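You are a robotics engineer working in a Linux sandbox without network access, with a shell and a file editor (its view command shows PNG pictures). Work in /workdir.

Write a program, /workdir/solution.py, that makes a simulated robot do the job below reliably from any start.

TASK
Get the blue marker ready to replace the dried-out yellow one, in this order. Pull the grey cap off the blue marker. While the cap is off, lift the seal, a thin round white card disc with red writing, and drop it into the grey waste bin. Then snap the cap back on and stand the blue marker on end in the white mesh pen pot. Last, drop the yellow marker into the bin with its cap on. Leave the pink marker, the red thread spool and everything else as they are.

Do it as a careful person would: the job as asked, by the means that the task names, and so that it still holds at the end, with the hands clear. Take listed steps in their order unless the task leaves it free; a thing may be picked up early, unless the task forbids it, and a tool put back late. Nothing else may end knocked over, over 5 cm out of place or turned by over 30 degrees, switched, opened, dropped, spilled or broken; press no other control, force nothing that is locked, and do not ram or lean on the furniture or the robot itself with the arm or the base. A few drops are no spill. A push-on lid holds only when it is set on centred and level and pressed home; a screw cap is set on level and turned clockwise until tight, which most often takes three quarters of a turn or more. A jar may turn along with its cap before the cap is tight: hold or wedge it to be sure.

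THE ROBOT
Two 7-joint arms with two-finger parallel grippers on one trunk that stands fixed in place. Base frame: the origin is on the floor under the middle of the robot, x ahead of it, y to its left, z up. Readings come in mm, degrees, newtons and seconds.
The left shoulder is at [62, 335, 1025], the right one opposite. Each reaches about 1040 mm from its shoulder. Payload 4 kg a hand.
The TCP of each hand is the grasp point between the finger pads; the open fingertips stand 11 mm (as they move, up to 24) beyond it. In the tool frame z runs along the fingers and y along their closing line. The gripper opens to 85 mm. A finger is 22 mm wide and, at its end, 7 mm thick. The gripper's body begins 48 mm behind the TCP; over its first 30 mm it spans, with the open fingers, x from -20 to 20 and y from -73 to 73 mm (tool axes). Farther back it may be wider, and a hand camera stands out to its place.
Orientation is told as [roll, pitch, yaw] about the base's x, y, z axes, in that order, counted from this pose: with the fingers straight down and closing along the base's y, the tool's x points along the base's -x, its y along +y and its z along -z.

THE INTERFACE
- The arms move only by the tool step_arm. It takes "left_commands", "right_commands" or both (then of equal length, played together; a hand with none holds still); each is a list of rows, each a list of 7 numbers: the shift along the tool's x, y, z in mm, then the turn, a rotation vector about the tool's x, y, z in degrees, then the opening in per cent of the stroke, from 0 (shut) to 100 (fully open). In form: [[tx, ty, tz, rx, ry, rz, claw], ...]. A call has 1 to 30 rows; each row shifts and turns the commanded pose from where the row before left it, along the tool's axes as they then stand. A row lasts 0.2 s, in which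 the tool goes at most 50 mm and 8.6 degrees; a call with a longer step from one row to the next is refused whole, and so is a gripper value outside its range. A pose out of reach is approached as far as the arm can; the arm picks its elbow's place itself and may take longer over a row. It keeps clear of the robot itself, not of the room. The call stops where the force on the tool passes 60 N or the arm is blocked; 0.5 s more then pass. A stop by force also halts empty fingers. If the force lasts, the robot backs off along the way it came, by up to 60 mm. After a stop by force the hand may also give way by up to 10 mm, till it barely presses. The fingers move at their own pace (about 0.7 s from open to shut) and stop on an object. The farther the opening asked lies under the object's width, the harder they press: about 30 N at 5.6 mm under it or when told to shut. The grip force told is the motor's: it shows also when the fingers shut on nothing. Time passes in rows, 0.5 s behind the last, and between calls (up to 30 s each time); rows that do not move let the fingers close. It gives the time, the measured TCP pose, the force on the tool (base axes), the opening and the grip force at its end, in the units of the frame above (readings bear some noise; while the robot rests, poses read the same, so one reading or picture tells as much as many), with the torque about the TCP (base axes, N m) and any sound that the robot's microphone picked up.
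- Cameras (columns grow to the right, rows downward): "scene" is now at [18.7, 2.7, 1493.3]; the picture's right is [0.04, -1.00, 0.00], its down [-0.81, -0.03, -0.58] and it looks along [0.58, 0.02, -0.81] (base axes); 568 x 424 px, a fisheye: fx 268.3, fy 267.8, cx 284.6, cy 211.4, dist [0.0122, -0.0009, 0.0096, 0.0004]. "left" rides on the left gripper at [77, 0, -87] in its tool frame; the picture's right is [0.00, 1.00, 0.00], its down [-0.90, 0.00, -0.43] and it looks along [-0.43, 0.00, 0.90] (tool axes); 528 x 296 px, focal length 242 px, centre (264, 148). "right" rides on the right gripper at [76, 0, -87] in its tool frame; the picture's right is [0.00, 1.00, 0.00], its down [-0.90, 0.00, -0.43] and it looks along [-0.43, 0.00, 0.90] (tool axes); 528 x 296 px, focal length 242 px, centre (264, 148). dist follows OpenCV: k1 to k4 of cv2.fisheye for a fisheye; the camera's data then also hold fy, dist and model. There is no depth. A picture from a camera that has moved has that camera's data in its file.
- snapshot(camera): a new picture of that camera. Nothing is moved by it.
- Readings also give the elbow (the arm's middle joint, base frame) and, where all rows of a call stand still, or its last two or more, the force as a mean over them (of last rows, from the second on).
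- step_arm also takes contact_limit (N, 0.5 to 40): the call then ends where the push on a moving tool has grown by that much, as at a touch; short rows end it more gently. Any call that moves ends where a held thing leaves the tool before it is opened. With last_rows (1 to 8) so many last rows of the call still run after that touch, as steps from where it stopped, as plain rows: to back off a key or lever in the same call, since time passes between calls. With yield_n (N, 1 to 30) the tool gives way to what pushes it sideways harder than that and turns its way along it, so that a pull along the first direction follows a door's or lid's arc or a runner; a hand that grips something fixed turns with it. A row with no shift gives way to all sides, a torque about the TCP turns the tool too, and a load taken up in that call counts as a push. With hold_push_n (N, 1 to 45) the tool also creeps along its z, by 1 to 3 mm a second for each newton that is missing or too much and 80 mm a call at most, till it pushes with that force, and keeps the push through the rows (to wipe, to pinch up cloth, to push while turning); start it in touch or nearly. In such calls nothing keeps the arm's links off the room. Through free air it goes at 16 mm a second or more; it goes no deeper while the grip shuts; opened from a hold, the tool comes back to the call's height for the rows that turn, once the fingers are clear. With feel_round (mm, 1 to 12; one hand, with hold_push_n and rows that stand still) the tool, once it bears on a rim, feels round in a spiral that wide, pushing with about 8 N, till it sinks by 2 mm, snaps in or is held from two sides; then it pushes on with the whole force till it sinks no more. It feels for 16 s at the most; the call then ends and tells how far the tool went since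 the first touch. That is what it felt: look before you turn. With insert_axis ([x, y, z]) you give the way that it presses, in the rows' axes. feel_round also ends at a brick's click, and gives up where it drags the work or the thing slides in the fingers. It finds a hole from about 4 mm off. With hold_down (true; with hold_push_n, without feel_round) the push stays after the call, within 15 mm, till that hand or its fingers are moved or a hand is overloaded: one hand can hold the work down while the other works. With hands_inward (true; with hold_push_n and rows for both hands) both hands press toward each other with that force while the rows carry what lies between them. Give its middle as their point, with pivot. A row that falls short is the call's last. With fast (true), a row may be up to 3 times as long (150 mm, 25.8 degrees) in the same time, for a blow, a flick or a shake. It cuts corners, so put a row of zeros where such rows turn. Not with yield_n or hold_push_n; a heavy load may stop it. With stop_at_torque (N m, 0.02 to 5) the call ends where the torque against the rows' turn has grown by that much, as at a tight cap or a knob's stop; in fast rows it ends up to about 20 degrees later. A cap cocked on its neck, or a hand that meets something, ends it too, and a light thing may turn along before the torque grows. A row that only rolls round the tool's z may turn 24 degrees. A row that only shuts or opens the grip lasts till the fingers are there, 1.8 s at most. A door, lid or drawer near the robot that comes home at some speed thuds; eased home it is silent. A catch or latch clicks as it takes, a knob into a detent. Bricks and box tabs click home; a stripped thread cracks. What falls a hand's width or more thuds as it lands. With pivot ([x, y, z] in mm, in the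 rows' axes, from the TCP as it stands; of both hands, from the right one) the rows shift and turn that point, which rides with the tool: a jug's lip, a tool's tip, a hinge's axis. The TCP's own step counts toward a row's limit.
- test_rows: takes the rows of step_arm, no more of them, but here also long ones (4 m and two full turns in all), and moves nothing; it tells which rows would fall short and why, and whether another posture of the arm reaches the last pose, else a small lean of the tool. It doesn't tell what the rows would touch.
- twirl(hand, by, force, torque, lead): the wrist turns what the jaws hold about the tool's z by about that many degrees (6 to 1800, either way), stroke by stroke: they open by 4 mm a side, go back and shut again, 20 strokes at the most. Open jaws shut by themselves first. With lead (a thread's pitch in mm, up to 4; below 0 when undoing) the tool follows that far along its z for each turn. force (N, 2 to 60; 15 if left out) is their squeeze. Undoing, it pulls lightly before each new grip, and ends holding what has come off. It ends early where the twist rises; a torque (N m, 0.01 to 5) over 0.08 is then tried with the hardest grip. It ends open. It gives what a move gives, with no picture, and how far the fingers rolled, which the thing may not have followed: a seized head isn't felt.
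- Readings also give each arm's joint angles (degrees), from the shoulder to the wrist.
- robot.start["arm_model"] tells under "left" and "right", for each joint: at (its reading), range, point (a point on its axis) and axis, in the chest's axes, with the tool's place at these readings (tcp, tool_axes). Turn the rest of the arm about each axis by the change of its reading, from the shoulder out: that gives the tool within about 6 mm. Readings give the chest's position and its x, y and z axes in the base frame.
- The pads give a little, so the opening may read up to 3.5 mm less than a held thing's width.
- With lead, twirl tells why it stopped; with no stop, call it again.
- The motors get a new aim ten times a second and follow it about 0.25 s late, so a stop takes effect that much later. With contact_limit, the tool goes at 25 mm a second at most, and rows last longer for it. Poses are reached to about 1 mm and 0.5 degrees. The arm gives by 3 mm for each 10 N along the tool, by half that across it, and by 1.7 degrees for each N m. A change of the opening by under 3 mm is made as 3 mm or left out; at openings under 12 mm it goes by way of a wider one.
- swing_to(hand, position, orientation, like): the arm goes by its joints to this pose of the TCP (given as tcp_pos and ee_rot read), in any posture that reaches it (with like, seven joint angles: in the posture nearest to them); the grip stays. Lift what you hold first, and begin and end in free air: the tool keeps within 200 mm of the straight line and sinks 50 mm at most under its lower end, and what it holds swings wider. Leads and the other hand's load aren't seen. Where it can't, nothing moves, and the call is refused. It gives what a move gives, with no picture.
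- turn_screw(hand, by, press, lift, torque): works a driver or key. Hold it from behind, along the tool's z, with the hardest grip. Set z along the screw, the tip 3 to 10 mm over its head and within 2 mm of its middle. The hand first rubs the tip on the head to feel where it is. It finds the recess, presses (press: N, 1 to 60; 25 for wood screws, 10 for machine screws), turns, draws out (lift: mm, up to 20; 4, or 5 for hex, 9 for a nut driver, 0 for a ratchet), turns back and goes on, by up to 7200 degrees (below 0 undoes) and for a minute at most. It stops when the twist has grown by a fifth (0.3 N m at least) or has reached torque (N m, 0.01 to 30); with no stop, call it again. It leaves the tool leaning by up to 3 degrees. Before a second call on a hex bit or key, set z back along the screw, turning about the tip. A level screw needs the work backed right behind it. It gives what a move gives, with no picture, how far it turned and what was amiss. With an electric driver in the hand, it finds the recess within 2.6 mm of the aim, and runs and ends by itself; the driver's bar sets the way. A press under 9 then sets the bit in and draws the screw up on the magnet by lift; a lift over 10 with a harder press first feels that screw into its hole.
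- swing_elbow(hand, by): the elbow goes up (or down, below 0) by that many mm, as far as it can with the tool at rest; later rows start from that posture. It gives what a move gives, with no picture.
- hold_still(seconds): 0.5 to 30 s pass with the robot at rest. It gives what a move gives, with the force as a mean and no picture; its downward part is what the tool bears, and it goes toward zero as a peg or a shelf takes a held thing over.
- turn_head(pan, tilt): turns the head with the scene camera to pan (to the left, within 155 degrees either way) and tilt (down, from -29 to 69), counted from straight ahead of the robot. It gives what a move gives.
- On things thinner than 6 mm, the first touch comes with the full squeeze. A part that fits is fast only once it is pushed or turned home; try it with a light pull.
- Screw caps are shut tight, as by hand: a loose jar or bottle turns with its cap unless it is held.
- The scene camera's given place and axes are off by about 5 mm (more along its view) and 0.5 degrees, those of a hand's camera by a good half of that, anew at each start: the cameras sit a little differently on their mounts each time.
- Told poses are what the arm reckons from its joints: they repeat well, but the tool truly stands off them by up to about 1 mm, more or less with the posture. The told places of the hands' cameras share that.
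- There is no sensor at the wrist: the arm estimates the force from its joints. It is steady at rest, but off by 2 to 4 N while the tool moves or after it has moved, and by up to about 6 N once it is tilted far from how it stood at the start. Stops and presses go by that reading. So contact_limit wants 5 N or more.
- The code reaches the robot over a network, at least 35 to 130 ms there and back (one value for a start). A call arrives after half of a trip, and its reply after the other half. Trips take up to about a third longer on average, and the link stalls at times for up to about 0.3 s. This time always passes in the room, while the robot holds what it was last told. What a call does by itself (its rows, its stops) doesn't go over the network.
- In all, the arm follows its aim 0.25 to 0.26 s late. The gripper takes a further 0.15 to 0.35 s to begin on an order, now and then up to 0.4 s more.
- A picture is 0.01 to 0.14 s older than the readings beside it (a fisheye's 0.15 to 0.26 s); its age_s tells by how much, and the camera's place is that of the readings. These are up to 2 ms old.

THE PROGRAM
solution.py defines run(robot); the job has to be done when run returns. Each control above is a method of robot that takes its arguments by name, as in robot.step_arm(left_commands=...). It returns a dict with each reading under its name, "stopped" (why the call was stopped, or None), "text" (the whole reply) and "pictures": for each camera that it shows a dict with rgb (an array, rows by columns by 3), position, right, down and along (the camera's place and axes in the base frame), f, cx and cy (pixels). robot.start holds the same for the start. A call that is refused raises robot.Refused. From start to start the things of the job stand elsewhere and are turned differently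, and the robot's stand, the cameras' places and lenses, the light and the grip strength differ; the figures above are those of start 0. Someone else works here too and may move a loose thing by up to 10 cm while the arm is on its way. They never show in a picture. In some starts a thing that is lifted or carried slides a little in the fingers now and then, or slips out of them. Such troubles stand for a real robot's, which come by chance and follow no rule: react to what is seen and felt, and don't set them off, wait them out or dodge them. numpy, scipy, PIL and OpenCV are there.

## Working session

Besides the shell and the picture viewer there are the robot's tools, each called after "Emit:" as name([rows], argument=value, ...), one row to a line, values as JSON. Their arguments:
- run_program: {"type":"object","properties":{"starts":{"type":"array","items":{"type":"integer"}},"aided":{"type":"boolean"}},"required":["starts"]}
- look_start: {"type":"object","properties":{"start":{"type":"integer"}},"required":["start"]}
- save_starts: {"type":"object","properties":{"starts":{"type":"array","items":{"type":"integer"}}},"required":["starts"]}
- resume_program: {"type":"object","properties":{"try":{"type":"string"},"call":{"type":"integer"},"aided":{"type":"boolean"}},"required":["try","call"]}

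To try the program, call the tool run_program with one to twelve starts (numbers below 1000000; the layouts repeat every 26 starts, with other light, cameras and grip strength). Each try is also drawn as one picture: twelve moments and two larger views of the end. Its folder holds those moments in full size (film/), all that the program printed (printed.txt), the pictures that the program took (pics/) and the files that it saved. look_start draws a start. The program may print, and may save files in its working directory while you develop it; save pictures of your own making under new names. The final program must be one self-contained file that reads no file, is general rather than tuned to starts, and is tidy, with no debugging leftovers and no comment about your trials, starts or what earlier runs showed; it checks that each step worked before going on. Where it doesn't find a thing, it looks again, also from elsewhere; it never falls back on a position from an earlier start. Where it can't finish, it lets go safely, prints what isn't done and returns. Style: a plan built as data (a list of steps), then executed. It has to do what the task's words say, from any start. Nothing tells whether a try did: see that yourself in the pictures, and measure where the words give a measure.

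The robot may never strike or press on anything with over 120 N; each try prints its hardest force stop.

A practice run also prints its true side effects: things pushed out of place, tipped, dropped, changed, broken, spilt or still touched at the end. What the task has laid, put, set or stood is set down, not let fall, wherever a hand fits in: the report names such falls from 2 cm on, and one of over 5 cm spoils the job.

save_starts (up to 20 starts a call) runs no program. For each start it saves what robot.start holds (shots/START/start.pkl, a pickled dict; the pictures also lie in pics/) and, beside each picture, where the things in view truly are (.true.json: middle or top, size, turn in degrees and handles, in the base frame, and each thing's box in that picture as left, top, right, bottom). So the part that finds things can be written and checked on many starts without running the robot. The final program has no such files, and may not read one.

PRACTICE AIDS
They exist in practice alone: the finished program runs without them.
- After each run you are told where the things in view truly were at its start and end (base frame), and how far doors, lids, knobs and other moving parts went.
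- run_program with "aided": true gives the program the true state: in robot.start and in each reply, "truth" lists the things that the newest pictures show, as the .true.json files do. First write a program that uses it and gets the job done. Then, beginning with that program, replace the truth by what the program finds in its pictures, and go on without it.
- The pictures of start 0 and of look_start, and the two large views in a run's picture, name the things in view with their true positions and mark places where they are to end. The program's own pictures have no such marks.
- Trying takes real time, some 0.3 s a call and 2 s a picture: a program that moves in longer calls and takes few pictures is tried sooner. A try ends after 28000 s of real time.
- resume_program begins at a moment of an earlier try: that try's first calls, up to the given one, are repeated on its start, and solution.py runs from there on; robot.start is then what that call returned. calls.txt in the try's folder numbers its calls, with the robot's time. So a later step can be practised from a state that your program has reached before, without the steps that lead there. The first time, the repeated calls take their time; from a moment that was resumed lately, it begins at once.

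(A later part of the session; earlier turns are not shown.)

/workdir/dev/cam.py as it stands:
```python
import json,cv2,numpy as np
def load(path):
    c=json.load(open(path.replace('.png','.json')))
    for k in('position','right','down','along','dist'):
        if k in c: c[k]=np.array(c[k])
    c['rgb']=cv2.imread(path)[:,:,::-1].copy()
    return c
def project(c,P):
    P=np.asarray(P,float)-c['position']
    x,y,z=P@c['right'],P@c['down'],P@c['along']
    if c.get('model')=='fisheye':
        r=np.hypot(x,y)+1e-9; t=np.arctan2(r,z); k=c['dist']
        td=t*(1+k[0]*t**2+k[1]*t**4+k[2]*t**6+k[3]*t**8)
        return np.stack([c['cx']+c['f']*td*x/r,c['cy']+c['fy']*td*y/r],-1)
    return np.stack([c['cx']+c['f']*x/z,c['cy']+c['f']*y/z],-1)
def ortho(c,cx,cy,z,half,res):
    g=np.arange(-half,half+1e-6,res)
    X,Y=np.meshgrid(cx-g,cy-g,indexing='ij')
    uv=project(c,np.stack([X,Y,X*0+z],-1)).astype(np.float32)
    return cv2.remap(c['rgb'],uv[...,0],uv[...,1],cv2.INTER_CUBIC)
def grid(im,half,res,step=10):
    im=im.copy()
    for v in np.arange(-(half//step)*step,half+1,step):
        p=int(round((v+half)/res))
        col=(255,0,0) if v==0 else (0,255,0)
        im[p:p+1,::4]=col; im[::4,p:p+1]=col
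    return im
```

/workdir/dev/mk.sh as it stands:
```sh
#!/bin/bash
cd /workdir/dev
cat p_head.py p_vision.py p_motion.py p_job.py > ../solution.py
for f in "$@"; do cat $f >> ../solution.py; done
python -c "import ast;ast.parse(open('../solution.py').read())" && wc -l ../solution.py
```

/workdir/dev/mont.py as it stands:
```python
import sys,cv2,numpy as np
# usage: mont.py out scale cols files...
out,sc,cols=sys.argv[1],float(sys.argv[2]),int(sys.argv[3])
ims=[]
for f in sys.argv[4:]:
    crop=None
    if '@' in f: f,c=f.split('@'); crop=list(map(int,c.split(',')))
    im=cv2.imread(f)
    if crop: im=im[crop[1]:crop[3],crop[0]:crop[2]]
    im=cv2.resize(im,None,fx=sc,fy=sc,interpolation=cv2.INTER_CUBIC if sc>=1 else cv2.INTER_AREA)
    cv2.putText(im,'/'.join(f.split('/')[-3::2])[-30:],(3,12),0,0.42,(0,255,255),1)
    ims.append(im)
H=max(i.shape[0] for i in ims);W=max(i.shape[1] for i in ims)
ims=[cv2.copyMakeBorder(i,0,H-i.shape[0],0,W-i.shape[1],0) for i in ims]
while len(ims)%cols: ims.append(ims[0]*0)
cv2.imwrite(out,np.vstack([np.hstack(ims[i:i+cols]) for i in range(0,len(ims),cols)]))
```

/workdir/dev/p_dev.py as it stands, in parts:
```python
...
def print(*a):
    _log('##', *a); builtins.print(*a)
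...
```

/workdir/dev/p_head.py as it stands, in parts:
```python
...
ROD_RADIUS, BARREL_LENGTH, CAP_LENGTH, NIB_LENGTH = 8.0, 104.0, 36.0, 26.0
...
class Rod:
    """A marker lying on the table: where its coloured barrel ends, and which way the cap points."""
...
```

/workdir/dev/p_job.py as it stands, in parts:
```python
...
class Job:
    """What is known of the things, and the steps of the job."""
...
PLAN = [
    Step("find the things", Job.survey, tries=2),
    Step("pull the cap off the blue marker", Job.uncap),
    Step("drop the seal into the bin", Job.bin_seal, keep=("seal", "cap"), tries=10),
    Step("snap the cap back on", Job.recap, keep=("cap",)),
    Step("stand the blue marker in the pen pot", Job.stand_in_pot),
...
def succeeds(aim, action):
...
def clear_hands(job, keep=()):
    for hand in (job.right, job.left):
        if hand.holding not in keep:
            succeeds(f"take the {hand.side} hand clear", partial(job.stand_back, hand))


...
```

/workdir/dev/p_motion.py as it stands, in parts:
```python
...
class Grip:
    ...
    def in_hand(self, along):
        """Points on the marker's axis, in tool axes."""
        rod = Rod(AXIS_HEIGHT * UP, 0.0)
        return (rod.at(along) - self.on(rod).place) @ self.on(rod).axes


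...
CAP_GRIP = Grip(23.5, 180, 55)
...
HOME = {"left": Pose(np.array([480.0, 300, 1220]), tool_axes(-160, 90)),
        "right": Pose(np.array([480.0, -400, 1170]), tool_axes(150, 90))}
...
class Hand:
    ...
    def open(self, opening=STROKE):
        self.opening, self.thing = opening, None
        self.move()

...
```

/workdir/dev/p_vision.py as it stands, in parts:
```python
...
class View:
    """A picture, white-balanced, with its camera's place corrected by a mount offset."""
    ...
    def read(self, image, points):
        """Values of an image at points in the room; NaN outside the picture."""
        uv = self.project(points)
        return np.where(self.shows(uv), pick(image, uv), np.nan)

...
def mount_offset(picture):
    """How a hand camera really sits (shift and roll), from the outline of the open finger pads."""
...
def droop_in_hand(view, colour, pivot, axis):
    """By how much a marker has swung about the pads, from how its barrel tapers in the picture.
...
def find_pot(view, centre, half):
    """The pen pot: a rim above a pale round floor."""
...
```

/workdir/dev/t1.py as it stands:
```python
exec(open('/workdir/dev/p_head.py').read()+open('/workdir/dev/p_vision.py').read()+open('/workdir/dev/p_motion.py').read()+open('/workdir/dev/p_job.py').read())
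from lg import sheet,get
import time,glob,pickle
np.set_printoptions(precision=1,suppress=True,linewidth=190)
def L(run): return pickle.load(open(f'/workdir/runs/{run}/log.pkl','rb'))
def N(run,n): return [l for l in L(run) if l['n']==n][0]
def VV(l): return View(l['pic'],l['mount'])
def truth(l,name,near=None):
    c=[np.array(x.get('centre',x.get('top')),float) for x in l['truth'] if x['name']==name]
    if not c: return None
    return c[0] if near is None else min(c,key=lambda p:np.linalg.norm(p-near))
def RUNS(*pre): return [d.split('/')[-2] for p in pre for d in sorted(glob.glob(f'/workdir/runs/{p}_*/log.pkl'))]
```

```bash
cd /workdir/dev; cat f_stuck.py; echo ------; cat f_pot.py; sed -n 60,120p p_dev.py
```

```text
def _run(robot):
    import pickle, glob
    st = pickle.load(open(sorted(glob.glob('/workdir/shots/*/start.pkl'))[0], 'rb'))
    robot.start = dict(robot.start); robot.start.setdefault('arm_model', st['arm_model'])
    job = Job(robot); l, r = job.left, job.right
    job.seat = 24.3; job.known.update(spool=np.array([550., -10, 803]), pot=np.array([622., -380, 764]), bin=np.array([467., 322, 1030]), yellow=Rod(np.array([530., 49, 768]), -90.))
    r.pose = HOME['right']; r.opening, r.thing, r.load, r.picked_up_at = 0, 'cap', rod_balls(CAP_GRIP, 'cap'), waiting_pose(Rod(np.array([550., -191, 768]), -90.))
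    grip = next(g for g in CARRY_GRIPS if g.dip == 80 and g.turn == 0)
    l.opening, l.thing, l.load, l.picked_up_at = 0, 'blue', rod_balls(grip, 'blue'), l.pose
    spot = Rod(np.array([510.6, -201.7, 768.]), -90.)
    job.set_down(l, grip.on(spot)); job.known['blue'] = spot; job.go_home(l)
    for step in PLAN[3:]:
        for _ in range(step.tries):
            if succeeds(step.aim, partial(step.action, job)): break
            clear_hands(job, step.keep)
    print('end')
------

_sip = Job.stand_in_pot
def _sip2(self):
    _sip(self); _log('## CHECK potted', self.is_potted())
PLAN[4] = Step(PLAN[4].aim, _sip2)
        r = f(self, *a, **k)
        if had: return r
        th = self.known.get(a[0]) if a and isinstance(a[0], str) else None
        _log('   =', name, '' if isinstance(r, View) or name == 'locate' else np.round(r, 2) if isinstance(r, tuple) else r, f'{th.at(-39)} {th.heading:.1f}' if isinstance(th, Rod) else '' if th is None else th)
        return r
    setattr(Job, name, wrapped)
for _n in ('watch', 'sight', 'locate', 'cap_gap', 'carry_grip', 'work_spot', 'press_cap_on', 'is_potted', 'is_binned', 'slide_seal'): _wrap(_n)
_init = Job.__init__
_fte = find_table_edge
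def find_table_edge(*a):
    r = _fte(*a); _log('   = edge', r); return r
def _i(self, robot): _init(self, robot); robot.job = self
Job.__init__ = _i
def run(robot):
    open('log.txt', 'w').close(); spy = _Spy(robot)
    try: _run(spy)
    finally: pickle.dump(spy.pics, open('log.pkl', 'wb'))
```

```bash
cd /workdir/dev; cat > f_610.py <<'E'

def _run(robot):
    import pickle, glob
    st = pickle.load(open(sorted(glob.glob('/workdir/shots/*/start.pkl'))[0], 'rb'))
    robot.start = dict(robot.start); robot.start.setdefault('arm_model', st['arm_model'])
    job = Job(robot); l, r = job.left, job.right
    job.seat = 24.3; job.known.update(spool=np.array([600., 40, 803]), pot=np.array([588., -411, 764]), bin=np.array([529., 345, 1030]), yellow=Rod(np.array([580., 99, 768]), -90.))
    job.searches.update(blue=2, yellow=1, pot=1, bin=1)
    r.pose = HOME['right']; l.pose = HOME['left']
    for step in PLAN[4:]:
        for _ in range(step.tries):
            if succeeds(step.aim, partial(step.action, job)): break
            clear_hands(job, step.keep)
    print('end')
E
./mk.sh p_dev.py f_610.py
```

```text
1488 ../solution.py
```

Emit:
resume_program(try="047_start610", call=136, aided=false)

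```text
start 610: the program ran to its end; ended at 181 s after 22 calls; force stops 0; side effects: none; picture: runs/049_start610/film.png
truly, at the start (base frame, mm): marker middle [600.0, -102.0, 768.0], turned -90.0 degrees; round greeting topper middle [600.0, 40.0, 803.0], turned -90.0 degrees; pen pot top [588.0, -411.0, 764.0], turned -15.0 degrees; marker middle [580.0, 138.0, 768.0], turned -90.0 degrees; waste bin middle [529.0, 345.0, 895.0], turned -95.0 degrees
truly, at the end (base frame, mm): marker middle [553.0, -300.0, 768.0], turned -165.0 degrees; round greeting topper middle [517.0, 367.0, 764.0], turned -101.0 degrees; bin top [529.0, 345.0, 764.0], turned -95.0 degrees; pen pot top [588.0, -411.0, 764.0], turned -14.0 degrees; marker middle [544.0, 339.0, 772.0], turned -17.0 degrees; waste bin middle [529.0, 345.0, 895.0], turned -95.0 degrees; pen pot middle [588.0, -411.0, 809.0], turned -14.0 degrees; marker cap middle [568.0, -355.0, 768.0], turned -165.0 degrees
truly, parts that move: gift box lip turns from 0 (shut) to 36 (open) degrees: -0 at the start, -0 to -0 on the way, -0 at the end; tapered flap turns from 90 (shut) to -2 (open) degrees: -2 at the start, -2 to -2 on the way, -2 at the end; gift box side turns from 0 (shut) to 10 (open) degrees: 0 at the start, 0 to 0 on the way, 0 at the end; square flap turns from 90 (shut) to 6 (open) degrees: 6 at the start, 6 to 6 on the way, 6 at the end; rhinestone pack end turns from -30 (shut) to 30 (open) degrees: 16.5 at the start, 16.5 to 16.5 on the way, 16.5 at the end; gift box lip turns from 0 (shut) to 36 (open) degrees: -0 at the start, -0 to -0 on the way, -0 at the end; card blank front turns from 0 (shut) to 150 (open) degrees: 30 at the start, 30 to 30 on the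 way, 30 at the end
Could not stand the blue marker in the pen pot: 'NoneType' object has no attribute 'place'.
Could not stand the blue marker in the pen pot: 'NoneType' object has no attribute 'place'.
Could not stand the blue marker in the pen pot: 'NoneType' object has no attribute 'place'.
Could not stand the blue marker in the pen pot: 'NoneType' object has no attribute 'place'.
Could not stand the blue marker in the pen pot: 'NoneType' object has no attribute 'place'.
Could not stand the blue marker in the pen pot: 'NoneType' object has no attribute 'place'.
Could not stand the blue marker in the pen pot: 'NoneType' object has no attribute 'place'.
Could not stand the blue marker in the pen pot: 'NoneType' object has no attribute 'place'.
end
```

```bash
cd /workdir/dev; sed -i "s/    r.pose = HOME\['right'\]; l.pose/    r.picked_up_at = CAP_GRIP.on(Rod(np.array([600., -141, 768]), -90.)); r.pose = HOME['right']; l.pose/" f_610.py; ./mk.sh p_dev.py f_610.py
```

```text
1488 ../solution.py
```

Emit:
resume_program(try="047_start610", call=136, aided=false)

```text
start 610: the program ran to its end; ended at 283 s after 93 calls; force stops 0; side effects: none; picture: runs/050_start610/film.png
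truly, at the start (base frame, mm): marker middle [600.0, -102.0, 768.0], turned -90.0 degrees; round greeting topper middle [600.0, 40.0, 803.0], turned -90.0 degrees; pen pot top [588.0, -411.0, 764.0], turned -15.0 degrees; marker middle [580.0, 138.0, 768.0], turned -90.0 degrees; waste bin middle [529.0, 345.0, 895.0], turned -95.0 degrees
truly, at the end (base frame, mm): marker middle [585.0, -410.0, 829.0], turned -123.0 degrees; round greeting topper middle [516.0, 366.0, 764.0], turned -97.0 degrees; bin top [529.0, 345.0, 764.0], turned -95.0 degrees; pen pot top [588.0, -411.0, 764.0], turned -14.0 degrees; marker middle [549.0, 337.0, 772.0], turned 5.0 degrees; marker cap middle [585.0, -410.0, 886.0], turned -123.0 degrees; waste bin middle [529.0, 345.0, 895.0], turned -95.0 degrees; pen pot middle [588.0, -411.0, 809.0], turned -14.0 degrees
truly, parts that move: rhinestone pack end turns from -30 (shut) to 30 (open) degrees: 16.5 at the start, 16.5 to 16.5 on the way, 16.5 at the end; tapered flap turns from 90 (shut) to -2 (open) degrees: -2 at the start, -2 to -2 on the way, -2 at the end; gift box lip turns from 0 (shut) to 36 (open) degrees: -0 at the start, -0 to -0 on the way, -0 at the end; gift box lip turns from 0 (shut) to 36 (open) degrees: -0 at the start, -0 to -0 on the way, -0 at the end; square flap turns from 90 (shut) to 6 (open) degrees: 6 at the start, 6 to 6 on the way, 6 at the end; gift box side turns from 0 (shut) to 10 (open) degrees: 0 at the start, 0 to 0 on the way, 0 at the end; gift box lip turns from 0 (shut) to 36 (open) degrees: -0 at the start, -0 to -0 on the way, -0 at the end; card blank front turns from 0 (shut) to 150 (open) degrees: 30 at the start, 30 to 30 on the way, 30 at the end
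end
```

```bash
cd /workdir/dev; ./mk.sh; mkdir -p bak9; cp p_*.py ../solution.py bak9/; md5sum ../solution.py
```

```text
1398 ../solution.py
6a800add7c7521cf5fd085b2cd8e4f06  ../solution.py
```

Emit:
run_program(starts=[612,613,614,615,616,617,618,619,620,621,622,623], aided=false)

```text
start 612: the program ran to its end; ended at 147 s after 129 calls; force stops 0; side effects: none; picture: runs/051_start612/film.png
truly, at the start (base frame, mm): marker middle [600.0, -152.0, 768.0], turned -90.0 degrees; round greeting topper middle [600.0, -10.0, 803.0], turned -90.0 degrees; pen pot top [494.0, -533.0, 764.0], turned 152.0 degrees; marker middle [580.0, 88.0, 768.0], turned -90.0 degrees
truly, at the end (base frame, mm): marker middle [495.0, -534.0, 829.0], turned 84.0 degrees; round greeting topper middle [514.0, 365.0, 764.0], turned -100.0 degrees; bin top [539.0, 346.0, 764.0], turned 17.0 degrees; pen pot top [494.0, -533.0, 764.0], turned 152.0 degrees; marker middle [545.0, 344.0, 772.0], turned -87.0 degrees; marker cap middle [495.0, -534.0, 886.0], turned 85.0 degrees; waste bin middle [539.0, 346.0, 895.0], turned 17.0 degrees; pen pot middle [494.0, -533.0, 809.0], turned 152.0 degrees
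truly, parts that move: gift box lip turns from 0 (shut) to 36 (open) degrees: -0 at the start, -0 to -0 on the way, -0 at the end; tapered flap turns from 90 (shut) to -2 (open) degrees: -2 at the start, -2 to -2 on the way, -2 at the end; gift box side turns from 0 (shut) to 10 (open) degrees: 0 at the start, 0 to 0 on the way, 0 at the end; square flap turns from 90 (shut) to 6 (open) degrees: 6 at the start, 6 to 6 on the way, 6 at the end; rhinestone pack end turns from -30 (shut) to 30 (open) degrees: 16.5 at the start, 16.5 to 16.5 on the way, 16.5 at the end; gift box lip turns from 0 (shut) to 36 (open) degrees: -0 at the start, -0 to -0 on the way, -0 at the end; card blank front turns from 0 (shut) to 150 (open) degrees: 30 at the start, 30 to 30 on the way, 30 at the end
The job is done.

start 613: the program ran to its end; ended at 148 s after 125 calls; force stops 0; side effects: none; picture: runs/051_start613/film.png
truly, at the start (base frame, mm): marker middle [600.0, -202.0, 768.0], turned -90.0 degrees; round greeting topper middle [600.0, -60.0, 803.0], turned -90.0 degrees; pen pot top [514.0, -447.0, 764.0], turned 5.0 degrees; marker middle [580.0, 38.0, 768.0], turned -90.0 degrees
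truly, at the end (base frame, mm): marker middle [514.0, -450.0, 829.0], turned 96.0 degrees; round greeting topper middle [543.0, 383.0, 764.0], turned -101.0 degrees; bin top [538.0, 357.0, 764.0], turned -20.0 degrees; pen pot top [514.0, -447.0, 764.0], turned 5.0 degrees; marker middle [577.0, 354.0, 772.0], turned 180.0 degrees; marker cap middle [514.0, -450.0, 886.0], turned 96.0 degrees; waste bin middle [538.0, 357.0, 895.0], turned -20.0 degrees; pen pot middle [514.0, -447.0, 809.0], turned 5.0 degrees
truly, parts that move: gift box lip turns from 0 (shut) to 36 (open) degrees: -0 at the start, -0 to -0 on the way, -0 at the end; tapered flap turns from 90 (shut) to -2 (open) degrees: -2 at the start, -2 to -2 on the way, -2 at the end; gift box side turns from 0 (shut) to 10 (open) degrees: 0 at the start, 0 to 0 on the way, 0 at the end; square flap turns from 90 (shut) to 6 (open) degrees: 6 at the start, 6 to 6 on the way, 6 at the end; rhinestone pack end turns from -30 (shut) to 30 (open) degrees: 16.5 at the start, 16.5 to 16.5 on the way, 16.5 at the end; gift box lip turns from 0 (shut) to 36 (open) degrees: -0 at the start, -0 to -0 on the way, -0 at the end; gift box lip turns from 0 (shut) to 36 (open) degrees: -0 at the start, -0 to -0 on the way, -0 at the end; card blank front turns from 0 (shut) to 150 (open) degrees: 30 at the start, 30 to 30 on the way, 30 at the end
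The job is done.

start 614: the program ran to its end; ended at 183 s after 160 calls; force stops 0; side effects: none; picture: runs/051_start614/film.png
truly, at the start (base frame, mm): marker middle [600.0, -202.0, 768.0], turned -90.0 degrees; round greeting topper middle [600.0, -60.0, 803.0], turned -90.0 degrees; pen pot top [670.0, -436.0, 764.0], turned 163.0 degrees; marker middle [580.0, 38.0, 768.0], turned -90.0 degrees; waste bin middle [560.0, 250.0, 895.0], turned -90.0 degrees
truly, at the end (base frame, mm): marker middle [668.0, -432.0, 829.0], turned 101.0 degrees; round greeting topper middle [573.0, 278.0, 764.0], turned -114.0 degrees; bin top [560.0, 250.0, 764.0], turned -90.0 degrees; pen pot top [670.0, -436.0, 764.0], turned 163.0 degrees; marker middle [609.0, 247.0, 772.0], turned -7.0 degrees; marker cap middle [668.0, -432.0, 886.0], turned 100.0 degrees; waste bin middle [560.0, 250.0, 895.0], turned -90.0 degrees; pen pot middle [670.0, -436.0, 809.0], turned 163.0 degrees
truly, parts that move: gift box lip turns from 0 (shut) to 36 (open) degrees: -0 at the start, -0 to -0 on the way, -0 at the end; tapered flap turns from 90 (shut) to -2 (open) degrees: -2 at the start, -2 to -2 on the way, -2 at the end; gift box side turns from 0 (shut) to 10 (open) degrees: 0 at the start, 0 to 0 on the way, 0 at the end; square flap turns from 90 (shut) to 6 (open) degrees: 6 at the start, 6 to 6 on the way, 6 at the end; rhinestone pack end turns from -30 (shut) to 30 (open) degrees: 16.5 at the start, 16.5 to 16.5 on the way, 16.5 at the end; gift box lip turns from 0 (shut) to 36 (open) degrees: -0 at the start, -0 to -0 on the way, -0 at the end; gift box lip turns from 0 (shut) to 36 (open) degrees: -0 at the start, -0 to -0 on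 the way, -0 at the end
Could not stand the blue marker in the pen pot: the marker met the pot's rim.
The job is done.

start 615: the program ran to its end; ended at 151 s after 142 calls; force stops 0; side effects: none; picture: runs/051_start615/film.png
truly, at the start (base frame, mm): marker middle [650.0, -202.0, 768.0], turned -90.0 degrees; round greeting topper middle [650.0, -60.0, 803.0], turned -90.0 degrees; pen pot top [592.0, -458.0, 764.0], turned -112.0 degrees; marker middle [630.0, 38.0, 768.0], turned -90.0 degrees; waste bin middle [581.0, 261.0, 895.0], turned 95.0 degrees
truly, at the end (base frame, mm): marker middle [594.0, -459.0, 829.0], turned 97.0 degrees; round greeting topper middle [585.0, 289.0, 764.0], turned -107.0 degrees; bin top [581.0, 261.0, 764.0], turned 95.0 degrees; pen pot top [592.0, -458.0, 764.0], turned -112.0 degrees; marker middle [590.0, 260.0, 772.0], turned -52.0 degrees; marker cap middle [594.0, -459.0, 886.0], turned 96.0 degrees; waste bin middle [581.0, 261.0, 895.0], turned 95.0 degrees; pen pot middle [592.0, -458.0, 809.0], turned -112.0 degrees
truly, parts that move: gift box lip turns from 0 (shut) to 36 (open) degrees: -0 at the start, -0 to -0 on the way, -0 at the end; tapered flap turns from 90 (shut) to -2 (open) degrees: -2 at the start, -2 to -2 on the way, -2 at the end; gift box side turns from 0 (shut) to 10 (open) degrees: 0 at the start, 0 to 0 on the way, 0 at the end; rhinestone pack end turns from -30 (shut) to 30 (open) degrees: 16.5 at the start, 16.5 to 16.5 on the way, 16.5 at the end; gift box lip turns from 0 (shut) to 36 (open) degrees: -0 at the start, -0 to -0 on the way, -0 at the end; gift box lip turns from 0 (shut) to 36 (open) degrees: -0 at the start, -0 to -0 on the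 way, -0 at the end; card blank front turns from 0 (shut) to 150 (open) degrees: 30 at the start, 30 to 30 on the way, 30 at the end
The job is done.

start 616: the program ran to its end; ended at 146 s after 130 calls; force stops 0; side effects: none; picture: runs/051_start616/film.png
truly, at the start (base frame, mm): marker middle [550.0, -152.0, 768.0], turned -90.0 degrees; round greeting topper middle [550.0, -10.0, 803.0], turned -90.0 degrees; pen pot top [500.0, -533.0, 764.0], turned -116.0 degrees; marker middle [530.0, 88.0, 768.0], turned -90.0 degrees; waste bin middle [521.0, 325.0, 895.0], turned -96.0 degrees
truly, at the end (base frame, mm): marker middle [501.0, -535.0, 829.0], turned 85.0 degrees; round greeting topper middle [530.0, 350.0, 764.0], turned -106.0 degrees; bin top [521.0, 325.0, 764.0], turned -96.0 degrees; pen pot top [500.0, -533.0, 764.0], turned -116.0 degrees; marker middle [530.0, 320.0, 772.0], turned -68.0 degrees; marker cap middle [501.0, -535.0, 886.0], turned 86.0 degrees; waste bin middle [521.0, 325.0, 895.0], turned -96.0 degrees; pen pot middle [500.0, -533.0, 809.0], turned -116.0 degrees
truly, parts that move: gift box lip turns from 0 (shut) to 36 (open) degrees: -0 at the start, -0 to -0 on the way, -0 at the end; tapered flap turns from 90 (shut) to -2 (open) degrees: -2 at the start, -2 to -2 on the way, -2 at the end; gift box side turns from 0 (shut) to 10 (open) degrees: 0 at the start, 0 to 0 on the way, 0 at the end; square flap turns from 90 (shut) to 6 (open) degrees: 6 at the start, 6 to 6 on the way, 6 at the end; rhinestone pack end turns from -30 (shut) to 30 (open) degrees: 16.5 at the start, 16.5 to 16.5 on the way, 16.5 at the end; gift box lip turns from 0 (shut) to 36 (open) degrees: -0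 at the start, -0 to -0 on the way, -0 at the end; gift box lip turns from 0 (shut) to 36 (open) degrees: -0 at the start, -0 to -0 on the way, -0 at the end
The job is done.

start 617: the program ran to its end; ended at 150 s after 127 calls; force stops 0; side effects: none; picture: runs/051_start617/film.png
truly, at the start (base frame, mm): marker middle [600.0, -152.0, 768.0], turned -90.0 degrees; round greeting topper middle [600.0, -10.0, 803.0], turned -90.0 degrees; pen pot top [590.0, -502.0, 764.0], turned -109.0 degrees; marker middle [580.0, 88.0, 768.0], turned -90.0 degrees; waste bin middle [560.0, 300.0, 895.0], turned -90.0 degrees
truly, at the end (base frame, mm): marker middle [591.0, -498.0, 829.0], turned 93.0 degrees; round greeting topper middle [568.0, 324.0, 764.0], turned -106.0 degrees; bin top [560.0, 300.0, 764.0], turned -90.0 degrees; pen pot top [590.0, -502.0, 764.0], turned -109.0 degrees; marker middle [574.0, 294.0, 772.0], turned -48.0 degrees; marker cap middle [591.0, -498.0, 886.0], turned 93.0 degrees; waste bin middle [560.0, 300.0, 895.0], turned -90.0 degrees; pen pot middle [590.0, -502.0, 809.0], turned -109.0 degrees
truly, parts that move: gift box lip turns from 0 (shut) to 36 (open) degrees: -0 at the start, -0 to -0 on the way, -0 at the end; tapered flap turns from 90 (shut) to -2 (open) degrees: -2 at the start, -2 to -2 on the way, -2 at the end; gift box side turns from 0 (shut) to 10 (open) degrees: 0 at the start, 0 to 0 on the way, 0 at the end; square flap turns from 90 (shut) to 6 (open) degrees: 6 at the start, 6 to 6 on the way, 6 at the end; rhinestone pack end turns from -30 (shut) to 30 (open) degrees: 16.5 at the start, 16.5 to 16.5 on the way, 16.5 at the end; gift box lip turns from 0 (shut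) to 36 (open) degrees: -0 at the start, -0 to -0 on the way, -0 at the end; gift box lip turns from 0 (shut) to 36 (open) degrees: -0 at the start, -0 to -0 on the way, -0 at the end
The job is done.

start 618: the program ran to its end; ended at 160 s after 149 calls; force stops 0; side effects: none; picture: runs/051_start618/film.png
truly, at the start (base frame, mm): marker middle [600.0, -102.0, 768.0], turned -90.0 degrees; round greeting topper middle [600.0, 40.0, 803.0], turned -90.0 degrees; pen pot top [628.0, -320.0, 764.0], turned 121.0 degrees; marker middle [580.0, 138.0, 768.0], turned -90.0 degrees
truly, at the end (base frame, mm): marker middle [626.0, -318.0, 829.0], turned 111.0 degrees; round greeting topper middle [573.0, 430.0, 764.0], turned -77.0 degrees; bin top [568.0, 402.0, 764.0], turned 86.0 degrees; pen pot top [628.0, -320.0, 764.0], turned 121.0 degrees; marker middle [613.0, 408.0, 772.0], turned -173.0 degrees; marker cap middle [626.0, -318.0, 886.0], turned 112.0 degrees; waste bin middle [568.0, 402.0, 895.0], turned 86.0 degrees; pen pot middle [628.0, -320.0, 809.0], turned 121.0 degrees
truly, parts that move: gift box lip turns from 0 (shut) to 36 (open) degrees: -0 at the start, -0 to -0 on the way, -0 at the end; tapered flap turns from 90 (shut) to -2 (open) degrees: -2 at the start, -2 to -2 on the way, -2 at the end; gift box side turns from 0 (shut) to 10 (open) degrees: 0 at the start, 0 to 0 on the way, 0 at the end; square flap turns from 90 (shut) to 6 (open) degrees: 6 at the start, 6 to 6 on the way, 6 at the end; rhinestone pack end turns from -30 (shut) to 30 (open) degrees: 16.5 at the start, 16.5 to 16.5 on the way, 16.5 at the end; gift box lip turns from 0 (shut) to 36 (open) degrees: -0 at the start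, -0 to -0 on the way, -0 at the end; gift box lip turns from 0 (shut) to 36 (open) degrees: -0 at the start, -0 to -0 on the way, -0 at the end; card blank front turns from 0 (shut) to 150 (open) degrees: 30 at the start, 30 to 30 on the way, 30 at the end
Could not pull the cap off the blue marker: stopped in row 9 (left hand): the held thing left the tool; the commanded pose is now the measured one.
The job is done.

start 619: the program ran to its end; ended at 147 s after 133 calls; force stops 0; side effects: none; picture: runs/051_start619/film.png
truly, at the start (base frame, mm): marker middle [650.0, -152.0, 768.0], turned -90.0 degrees; round greeting topper middle [650.0, -10.0, 803.0], turned -90.0 degrees; pen pot top [543.0, -477.0, 764.0], turned 162.0 degrees; marker middle [630.0, 88.0, 768.0], turned -90.0 degrees
truly, at the end (base frame, mm): marker middle [546.0, -476.0, 829.0], turned 93.0 degrees; round greeting topper middle [602.0, 324.0, 764.0], turned -106.0 degrees; bin top [610.0, 300.0, 764.0], turned -90.0 degrees; pen pot top [543.0, -477.0, 764.0], turned 162.0 degrees; marker middle [662.0, 298.0, 772.0], turned 175.0 degrees; marker cap middle [546.0, -476.0, 886.0], turned 93.0 degrees; waste bin middle [610.0, 300.0, 895.0], turned -90.0 degrees; pen pot middle [543.0, -477.0, 809.0], turned 162.0 degrees
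truly, parts that move: gift box lip turns from 0 (shut) to 36 (open) degrees: -0 at the start, -0 to -0 on the way, -0 at the end; tapered flap turns from 90 (shut) to -2 (open) degrees: -2 at the start, -2 to -2 on the way, -2 at the end; gift box side turns from 0 (shut) to 10 (open) degrees: 0 at the start, 0 to 0 on the way, 0 at the end; square flap turns from 90 (shut) to 6 (open) degrees: 6 at the start, 6 to 6 on the way, 6 at the end; rhinestone pack end turns from -30 (shut) to 30 (open) degrees: 16.5 at the start, 16.5 to 16.5 on the way, 16.5 at the end; gift box lip turns from 0 (shut) to 36 (open) degrees: -0 at the start, -0 to -0 on the way, -0 at the end; gift box lip turns from 0 (shut) to 36 (open) degrees: -0 at the start, -0 to -0 on the way, -0 at the end
The job is done.

start 620: the program ran to its end; ended at 147 s after 127 calls; force stops 0; side effects: none; picture: runs/051_start620/film.png
truly, at the start (base frame, mm): marker middle [650.0, -152.0, 768.0], turned -90.0 degrees; round greeting topper middle [650.0, -10.0, 803.0], turned -90.0 degrees; pen pot top [539.0, -407.0, 764.0], turned 145.0 degrees; marker middle [630.0, 88.0, 768.0], turned -90.0 degrees
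truly, at the end (base frame, mm): marker middle [540.0, -405.0, 829.0], turned 101.0 degrees; round greeting topper middle [553.0, 320.0, 764.0], turned -107.0 degrees; bin top [575.0, 297.0, 764.0], turned -90.0 degrees; pen pot top [539.0, -407.0, 764.0], turned 145.0 degrees; marker middle [581.0, 295.0, 772.0], turned -92.0 degrees; marker cap middle [540.0, -405.0, 886.0], turned 102.0 degrees; waste bin middle [575.0, 297.0, 895.0], turned -90.0 degrees; pen pot middle [539.0, -407.0, 809.0], turned 145.0 degrees
truly, parts that move: gift box lip turns from 0 (shut) to 36 (open) degrees: -0 at the start, -0 to -0 on the way, -0 at the end; tapered flap turns from 90 (shut) to -2 (open) degrees: -2 at the start, -2 to -2 on the way, -2 at the end; gift box side turns from 0 (shut) to 10 (open) degrees: 0 at the start, 0 to 0 on the way, 0 at the end; square flap turns from 90 (shut) to 6 (open) degrees: 6 at the start, 6 to 6 on the way, 6 at the end; rhinestone pack end turns from -30 (shut) to 30 (open) degrees: 16.5 at the start, 16.5 to 16.5 on the way, 16.5 at the end; gift box lip turns from 0 (shut) to 36 (open) degrees: -0 at the start, -0 to -0 on the way, -0 at the end; gift box lip turns from 0 (shut) to 36 (open) degrees: -0 at the start, -0 to -0 on the way, -0 at the end; card blank front turns from 0 (shut) to 150 (open) degrees: 30 at the start, 30 to 30 on the way, 30 at the end
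The job is done.

start 621: the program ran to its end; ended at 185 s after 148 calls; force stops 0; side effects: none; picture: runs/051_start621/film.png
truly, at the start (base frame, mm): marker middle [600.0, -152.0, 768.0], turned -90.0 degrees; round greeting topper middle [600.0, -10.0, 803.0], turned -90.0 degrees; pen pot top [621.0, -393.0, 764.0], turned -179.0 degrees; marker middle [580.0, 88.0, 768.0], turned -90.0 degrees
truly, at the end (base frame, mm): marker middle [622.0, -395.0, 829.0], turned 104.0 degrees; round greeting topper middle [574.0, 359.0, 764.0], turned -82.0 degrees; bin top [567.0, 333.0, 764.0], turned 92.0 degrees; pen pot top [621.0, -393.0, 764.0], turned -179.0 degrees; marker middle [609.0, 329.0, 772.0], turned 179.0 degrees; marker cap middle [622.0, -395.0, 886.0], turned 104.0 degrees; waste bin middle [567.0, 333.0, 895.0], turned 92.0 degrees; pen pot middle [621.0, -393.0, 809.0], turned -179.0 degrees
truly, parts that move: gift box lip turns from 0 (shut) to 36 (open) degrees: -0 at the start, -0 to -0 on the way, -0 at the end; tapered flap turns from 90 (shut) to -2 (open) degrees: -2 at the start, -2 to -2 on the way, -2 at the end; square flap turns from 90 (shut) to 6 (open) degrees: 6 at the start, 6 to 6 on the way, 6 at the end; gift box side turns from 0 (shut) to 10 (open) degrees: 0 at the start, 0 to 0 on the way, 0 at the end; gift box lip turns from 0 (shut) to 36 (open) degrees: -0 at the start, -0 to -0 on the way, -0 at the end; rhinestone pack end turns from -30 (shut) to 30 (open) degrees: 16.5 at the start, 16.5 to 16.5 on the way, 16.5 at the end; gift box lip turns from 0 (shut) to 36 (open) degrees: -0 at the start, -0 to -0 on the way, -0 at the end
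The job is done.

start 622: the program ran to its end; ended at 174 s after 149 calls; force stops 0; side effects: none; picture: runs/051_start622/film.png
truly, at the start (base frame, mm): marker middle [600.0, -102.0, 768.0], turned -90.0 degrees; round greeting topper middle [600.0, 40.0, 803.0], turned -90.0 degrees; pen pot top [553.0, -303.0, 764.0], turned -103.0 degrees; marker middle [580.0, 138.0, 768.0], turned -90.0 degrees
truly, at the end (base frame, mm): marker middle [555.0, -304.0, 829.0], turned 114.0 degrees; round greeting topper middle [473.0, 455.0, 764.0], turned 42.0 degrees; bin top [528.0, 464.0, 764.0], turned 79.0 degrees; pen pot top [553.0, -303.0, 764.0], turned -103.0 degrees; marker middle [554.0, 469.0, 772.0], turned 15.0 degrees; marker cap middle [555.0, -304.0, 886.0], turned 114.0 degrees; waste bin middle [528.0, 464.0, 895.0], turned 79.0 degrees; pen pot middle [553.0, -303.0, 809.0], turned -103.0 degrees
truly, parts that move: gift box lip turns from 0 (shut) to 36 (open) degrees: -0 at the start, -0 to -0 on the way, -0 at the end; tapered flap turns from 90 (shut) to -2 (open) degrees: -2 at the start, -2 to -2 on the way, -2 at the end; gift box side turns from 0 (shut) to 10 (open) degrees: 0 at the start, 0 to 0 on the way, 0 at the end; square flap turns from 90 (shut) to 6 (open) degrees: 6 at the start, 6 to 6 on the way, 6 at the end; rhinestone pack end turns from -30 (shut) to 30 (open) degrees: 16.5 at the start, 16.5 to 16.5 on the way, 16.5 at the end; gift box lip turns from 0 (shut) to 36 (open) degrees: -0 at the start, -0 to -0 on the way, -0 at the end; gift box lip turns from 0 (shut) to 36 (open) degrees: -0 at the start, -0 to -0 on the way, -0 at the end; card blank front turns from 0 (shut) to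 150 (open) degrees: 30 at the start, 30 to 30 on the way, 30 at the end
The job is done.

start 623: the program ran to its end; ended at 184 s after 149 calls; force stops 0; side effects: none; picture: runs/051_start623/film.png
truly, at the start (base frame, mm): marker middle [650.0, -152.0, 768.0], turned -90.0 degrees; round greeting topper middle [650.0, -10.0, 803.0], turned -90.0 degrees; pen pot top [675.0, -340.0, 764.0], turned 73.0 degrees; marker middle [630.0, 88.0, 768.0], turned -90.0 degrees
truly, at the end (base frame, mm): marker middle [676.0, -340.0, 829.0], turned 110.0 degrees; round greeting topper middle [621.0, 325.0, 764.0], turned -84.0 degrees; bin top [626.0, 303.0, 764.0], turned 0.0 degrees; pen pot top [675.0, -340.0, 764.0], turned 73.0 degrees; marker middle [681.0, 299.0, 772.0], turned 170.0 degrees; marker cap middle [676.0, -340.0, 886.0], turned 110.0 degrees; waste bin middle [626.0, 303.0, 895.0], turned 0.0 degrees; pen pot middle [675.0, -340.0, 809.0], turned 73.0 degrees
truly, parts that move: gift box lip turns from 0 (shut) to 36 (open) degrees: -0 at the start, -0 to -0 on the way, -0 at the end; tapered flap turns from 90 (shut) to -2 (open) degrees: -2 at the start, -2 to -2 on the way, -2 at the end; square flap turns from 90 (shut) to 6 (open) degrees: 6 at the start, 6 to 6 on the way, 6 at the end; gift box side turns from 0 (shut) to 10 (open) degrees: 0 at the start, 0 to 0 on the way, 0 at the end; gift box lip turns from 0 (shut) to 36 (open) degrees: -0 at the start, -0 to -0 on the way, -0 at the end; rhinestone pack end turns from -30 (shut) to 30 (open) degrees: 16.5 at the start, 16.5 to 16.5 on the way, 16.5 at the end; gift box lip turns from 0 (shut) to 36 (open) degrees: -0 at the start, -0 to -0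 on the way, -0 at the end
The job is done.
```

```bash
cd /workdir/runs; cat 051_start614/calls.txt | sed -n 84,112p | tr '\n' ';'; echo; ls 051_start614/pics | grep png | tail -16 | tr '\n' ' '; R=$(ls 051_start614/pics/*right.png | tail -8); python ../dev/mont.py /tmp/m.png 0.75 4 $R; F=""; for s in 612 613 614 615 616 617 618 619 620 621 622 623; do F="$F $(ls 051_start$s/pics/*right.png | tail -1) $(ls 051_start$s/pics/*left.png | tail -1)"; done; python ../dev/mont.py /tmp/e.png 0.6 6 $F
```

```text
84 87.5 s step_arm;85 89.6 s step_arm;86 91.2 s step_arm;87 91.2 s test_rows;88 94.8 s step_arm;89 95.5 s swing_to;90 95.6 s test_rows;91 98.7 s step_arm;92 98.7 s snapshot;93 100.6 s step_arm;94 104.0 s step_arm;95 104.0 s test_rows;96 109.5 s step_arm;97 112.1 s step_arm;98 113.4 s step_arm;99 114.8 s step_arm;100 116.1 s step_arm;101 116.1 s test_rows;102 119.0 s step_arm;103 120.2 s swing_to;104 120.3 s test_rows;105 122.2 s step_arm;106 122.3 s snapshot;107 124.4 s step_arm;108 124.5 s snapshot;109 124.6 s test_rows;110 127.9 s step_arm;111 129.9 s swing_to;112 131.0 s turn_head;
095_right.png 107_right.png 125_right.png 127_right.png 133_scene.png 135_scene.png 138_right.png 140_right.png 147_right.png 151_right.png 158_right.png 162_left.png 167_left.png 169_left.png 176_left.png 182_left.png 
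```

View /tmp/m.png

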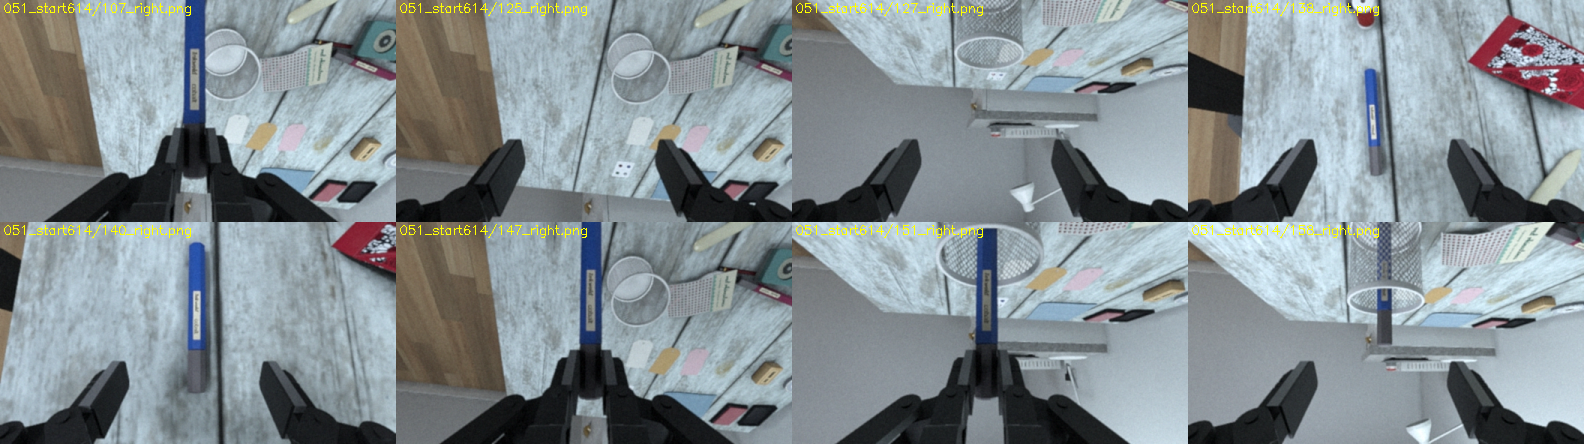

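View /tmp/e.png

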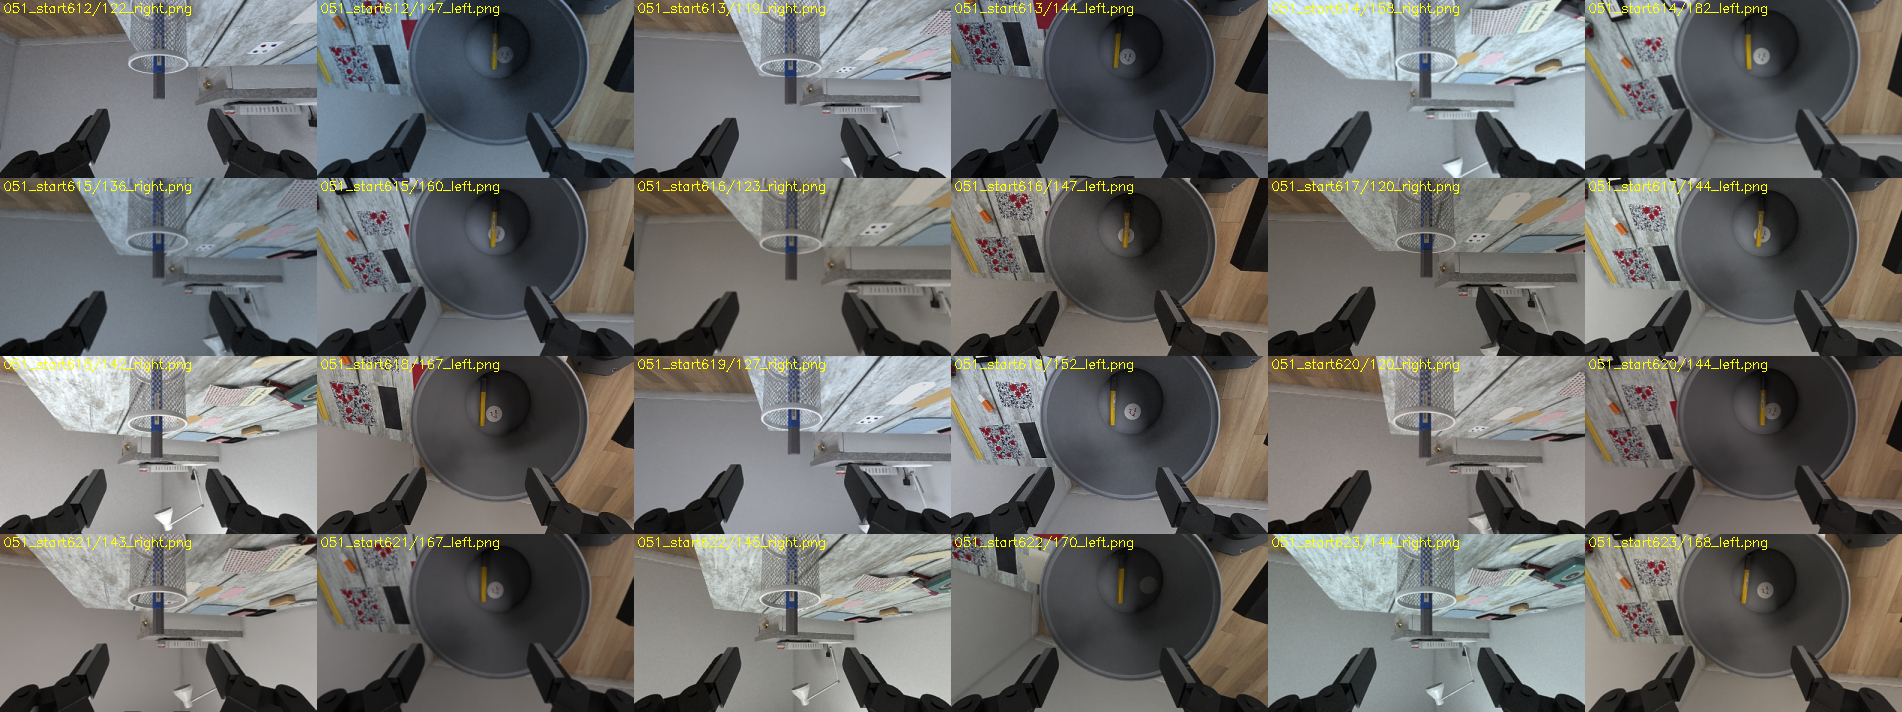

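```bash
cd /workdir/dev; cat > t65.py <<'E'
exec(open('t1.py').read())
from cam import load
P='/workdir/runs/051_start614/pics/'
m,q=mount_offset(load(P+'125_right.png')); print(m,q)
axis = CAP_GRIP.in_hand(1) - CAP_GRIP.in_hand(0)
for n in ['107_right','147_right','151_right']:
    v=View(load(P+n+'.png'),m)
    print(n,droop_in_hand(v,'blue',CAP_GRIP.in_hand(CAP_LENGTH/2),axis), find_pot(v,np.array([670,-436,764.]),130), v.tcp)
E
python t65.py; ls ../runs/051_start614 ../runs/051_start614/film; python mont.py /tmp/m.png 2.5 2 ../runs/051_start614/pics/107_right.png@180,0,360,260 ../runs/051_start614/pics/147_right.png@180,0,360,260
```

```text
[2.4 1.6 5.7 0. ] 0.39249545335769653
107_right (np.float64(-2.0), 0.42543455958366394) [ 668.6 -436.1  764. ] [ 620.8 -428.1 1018. ]
147_right (np.float64(-2.0), 0.41622763872146606) [ 666.7 -436.4  764. ] [ 597.7 -425.4 1018.2]
151_right (np.float64(-5.0), 0.39775776863098145) None [ 663.3 -420.2  946. ]
../runs/051_start614:
calls.txt
film
film.png
pics
printed.txt
solution.py

../runs/051_start614/film:
00_0s.png
01_11s.png
02_26s.png
03_38s.png
04_56s.png
05_73s.png
06_90s.png
07_110s.png
08_130s.png
09_132s.png
10_156s.png
11_183s.png
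```

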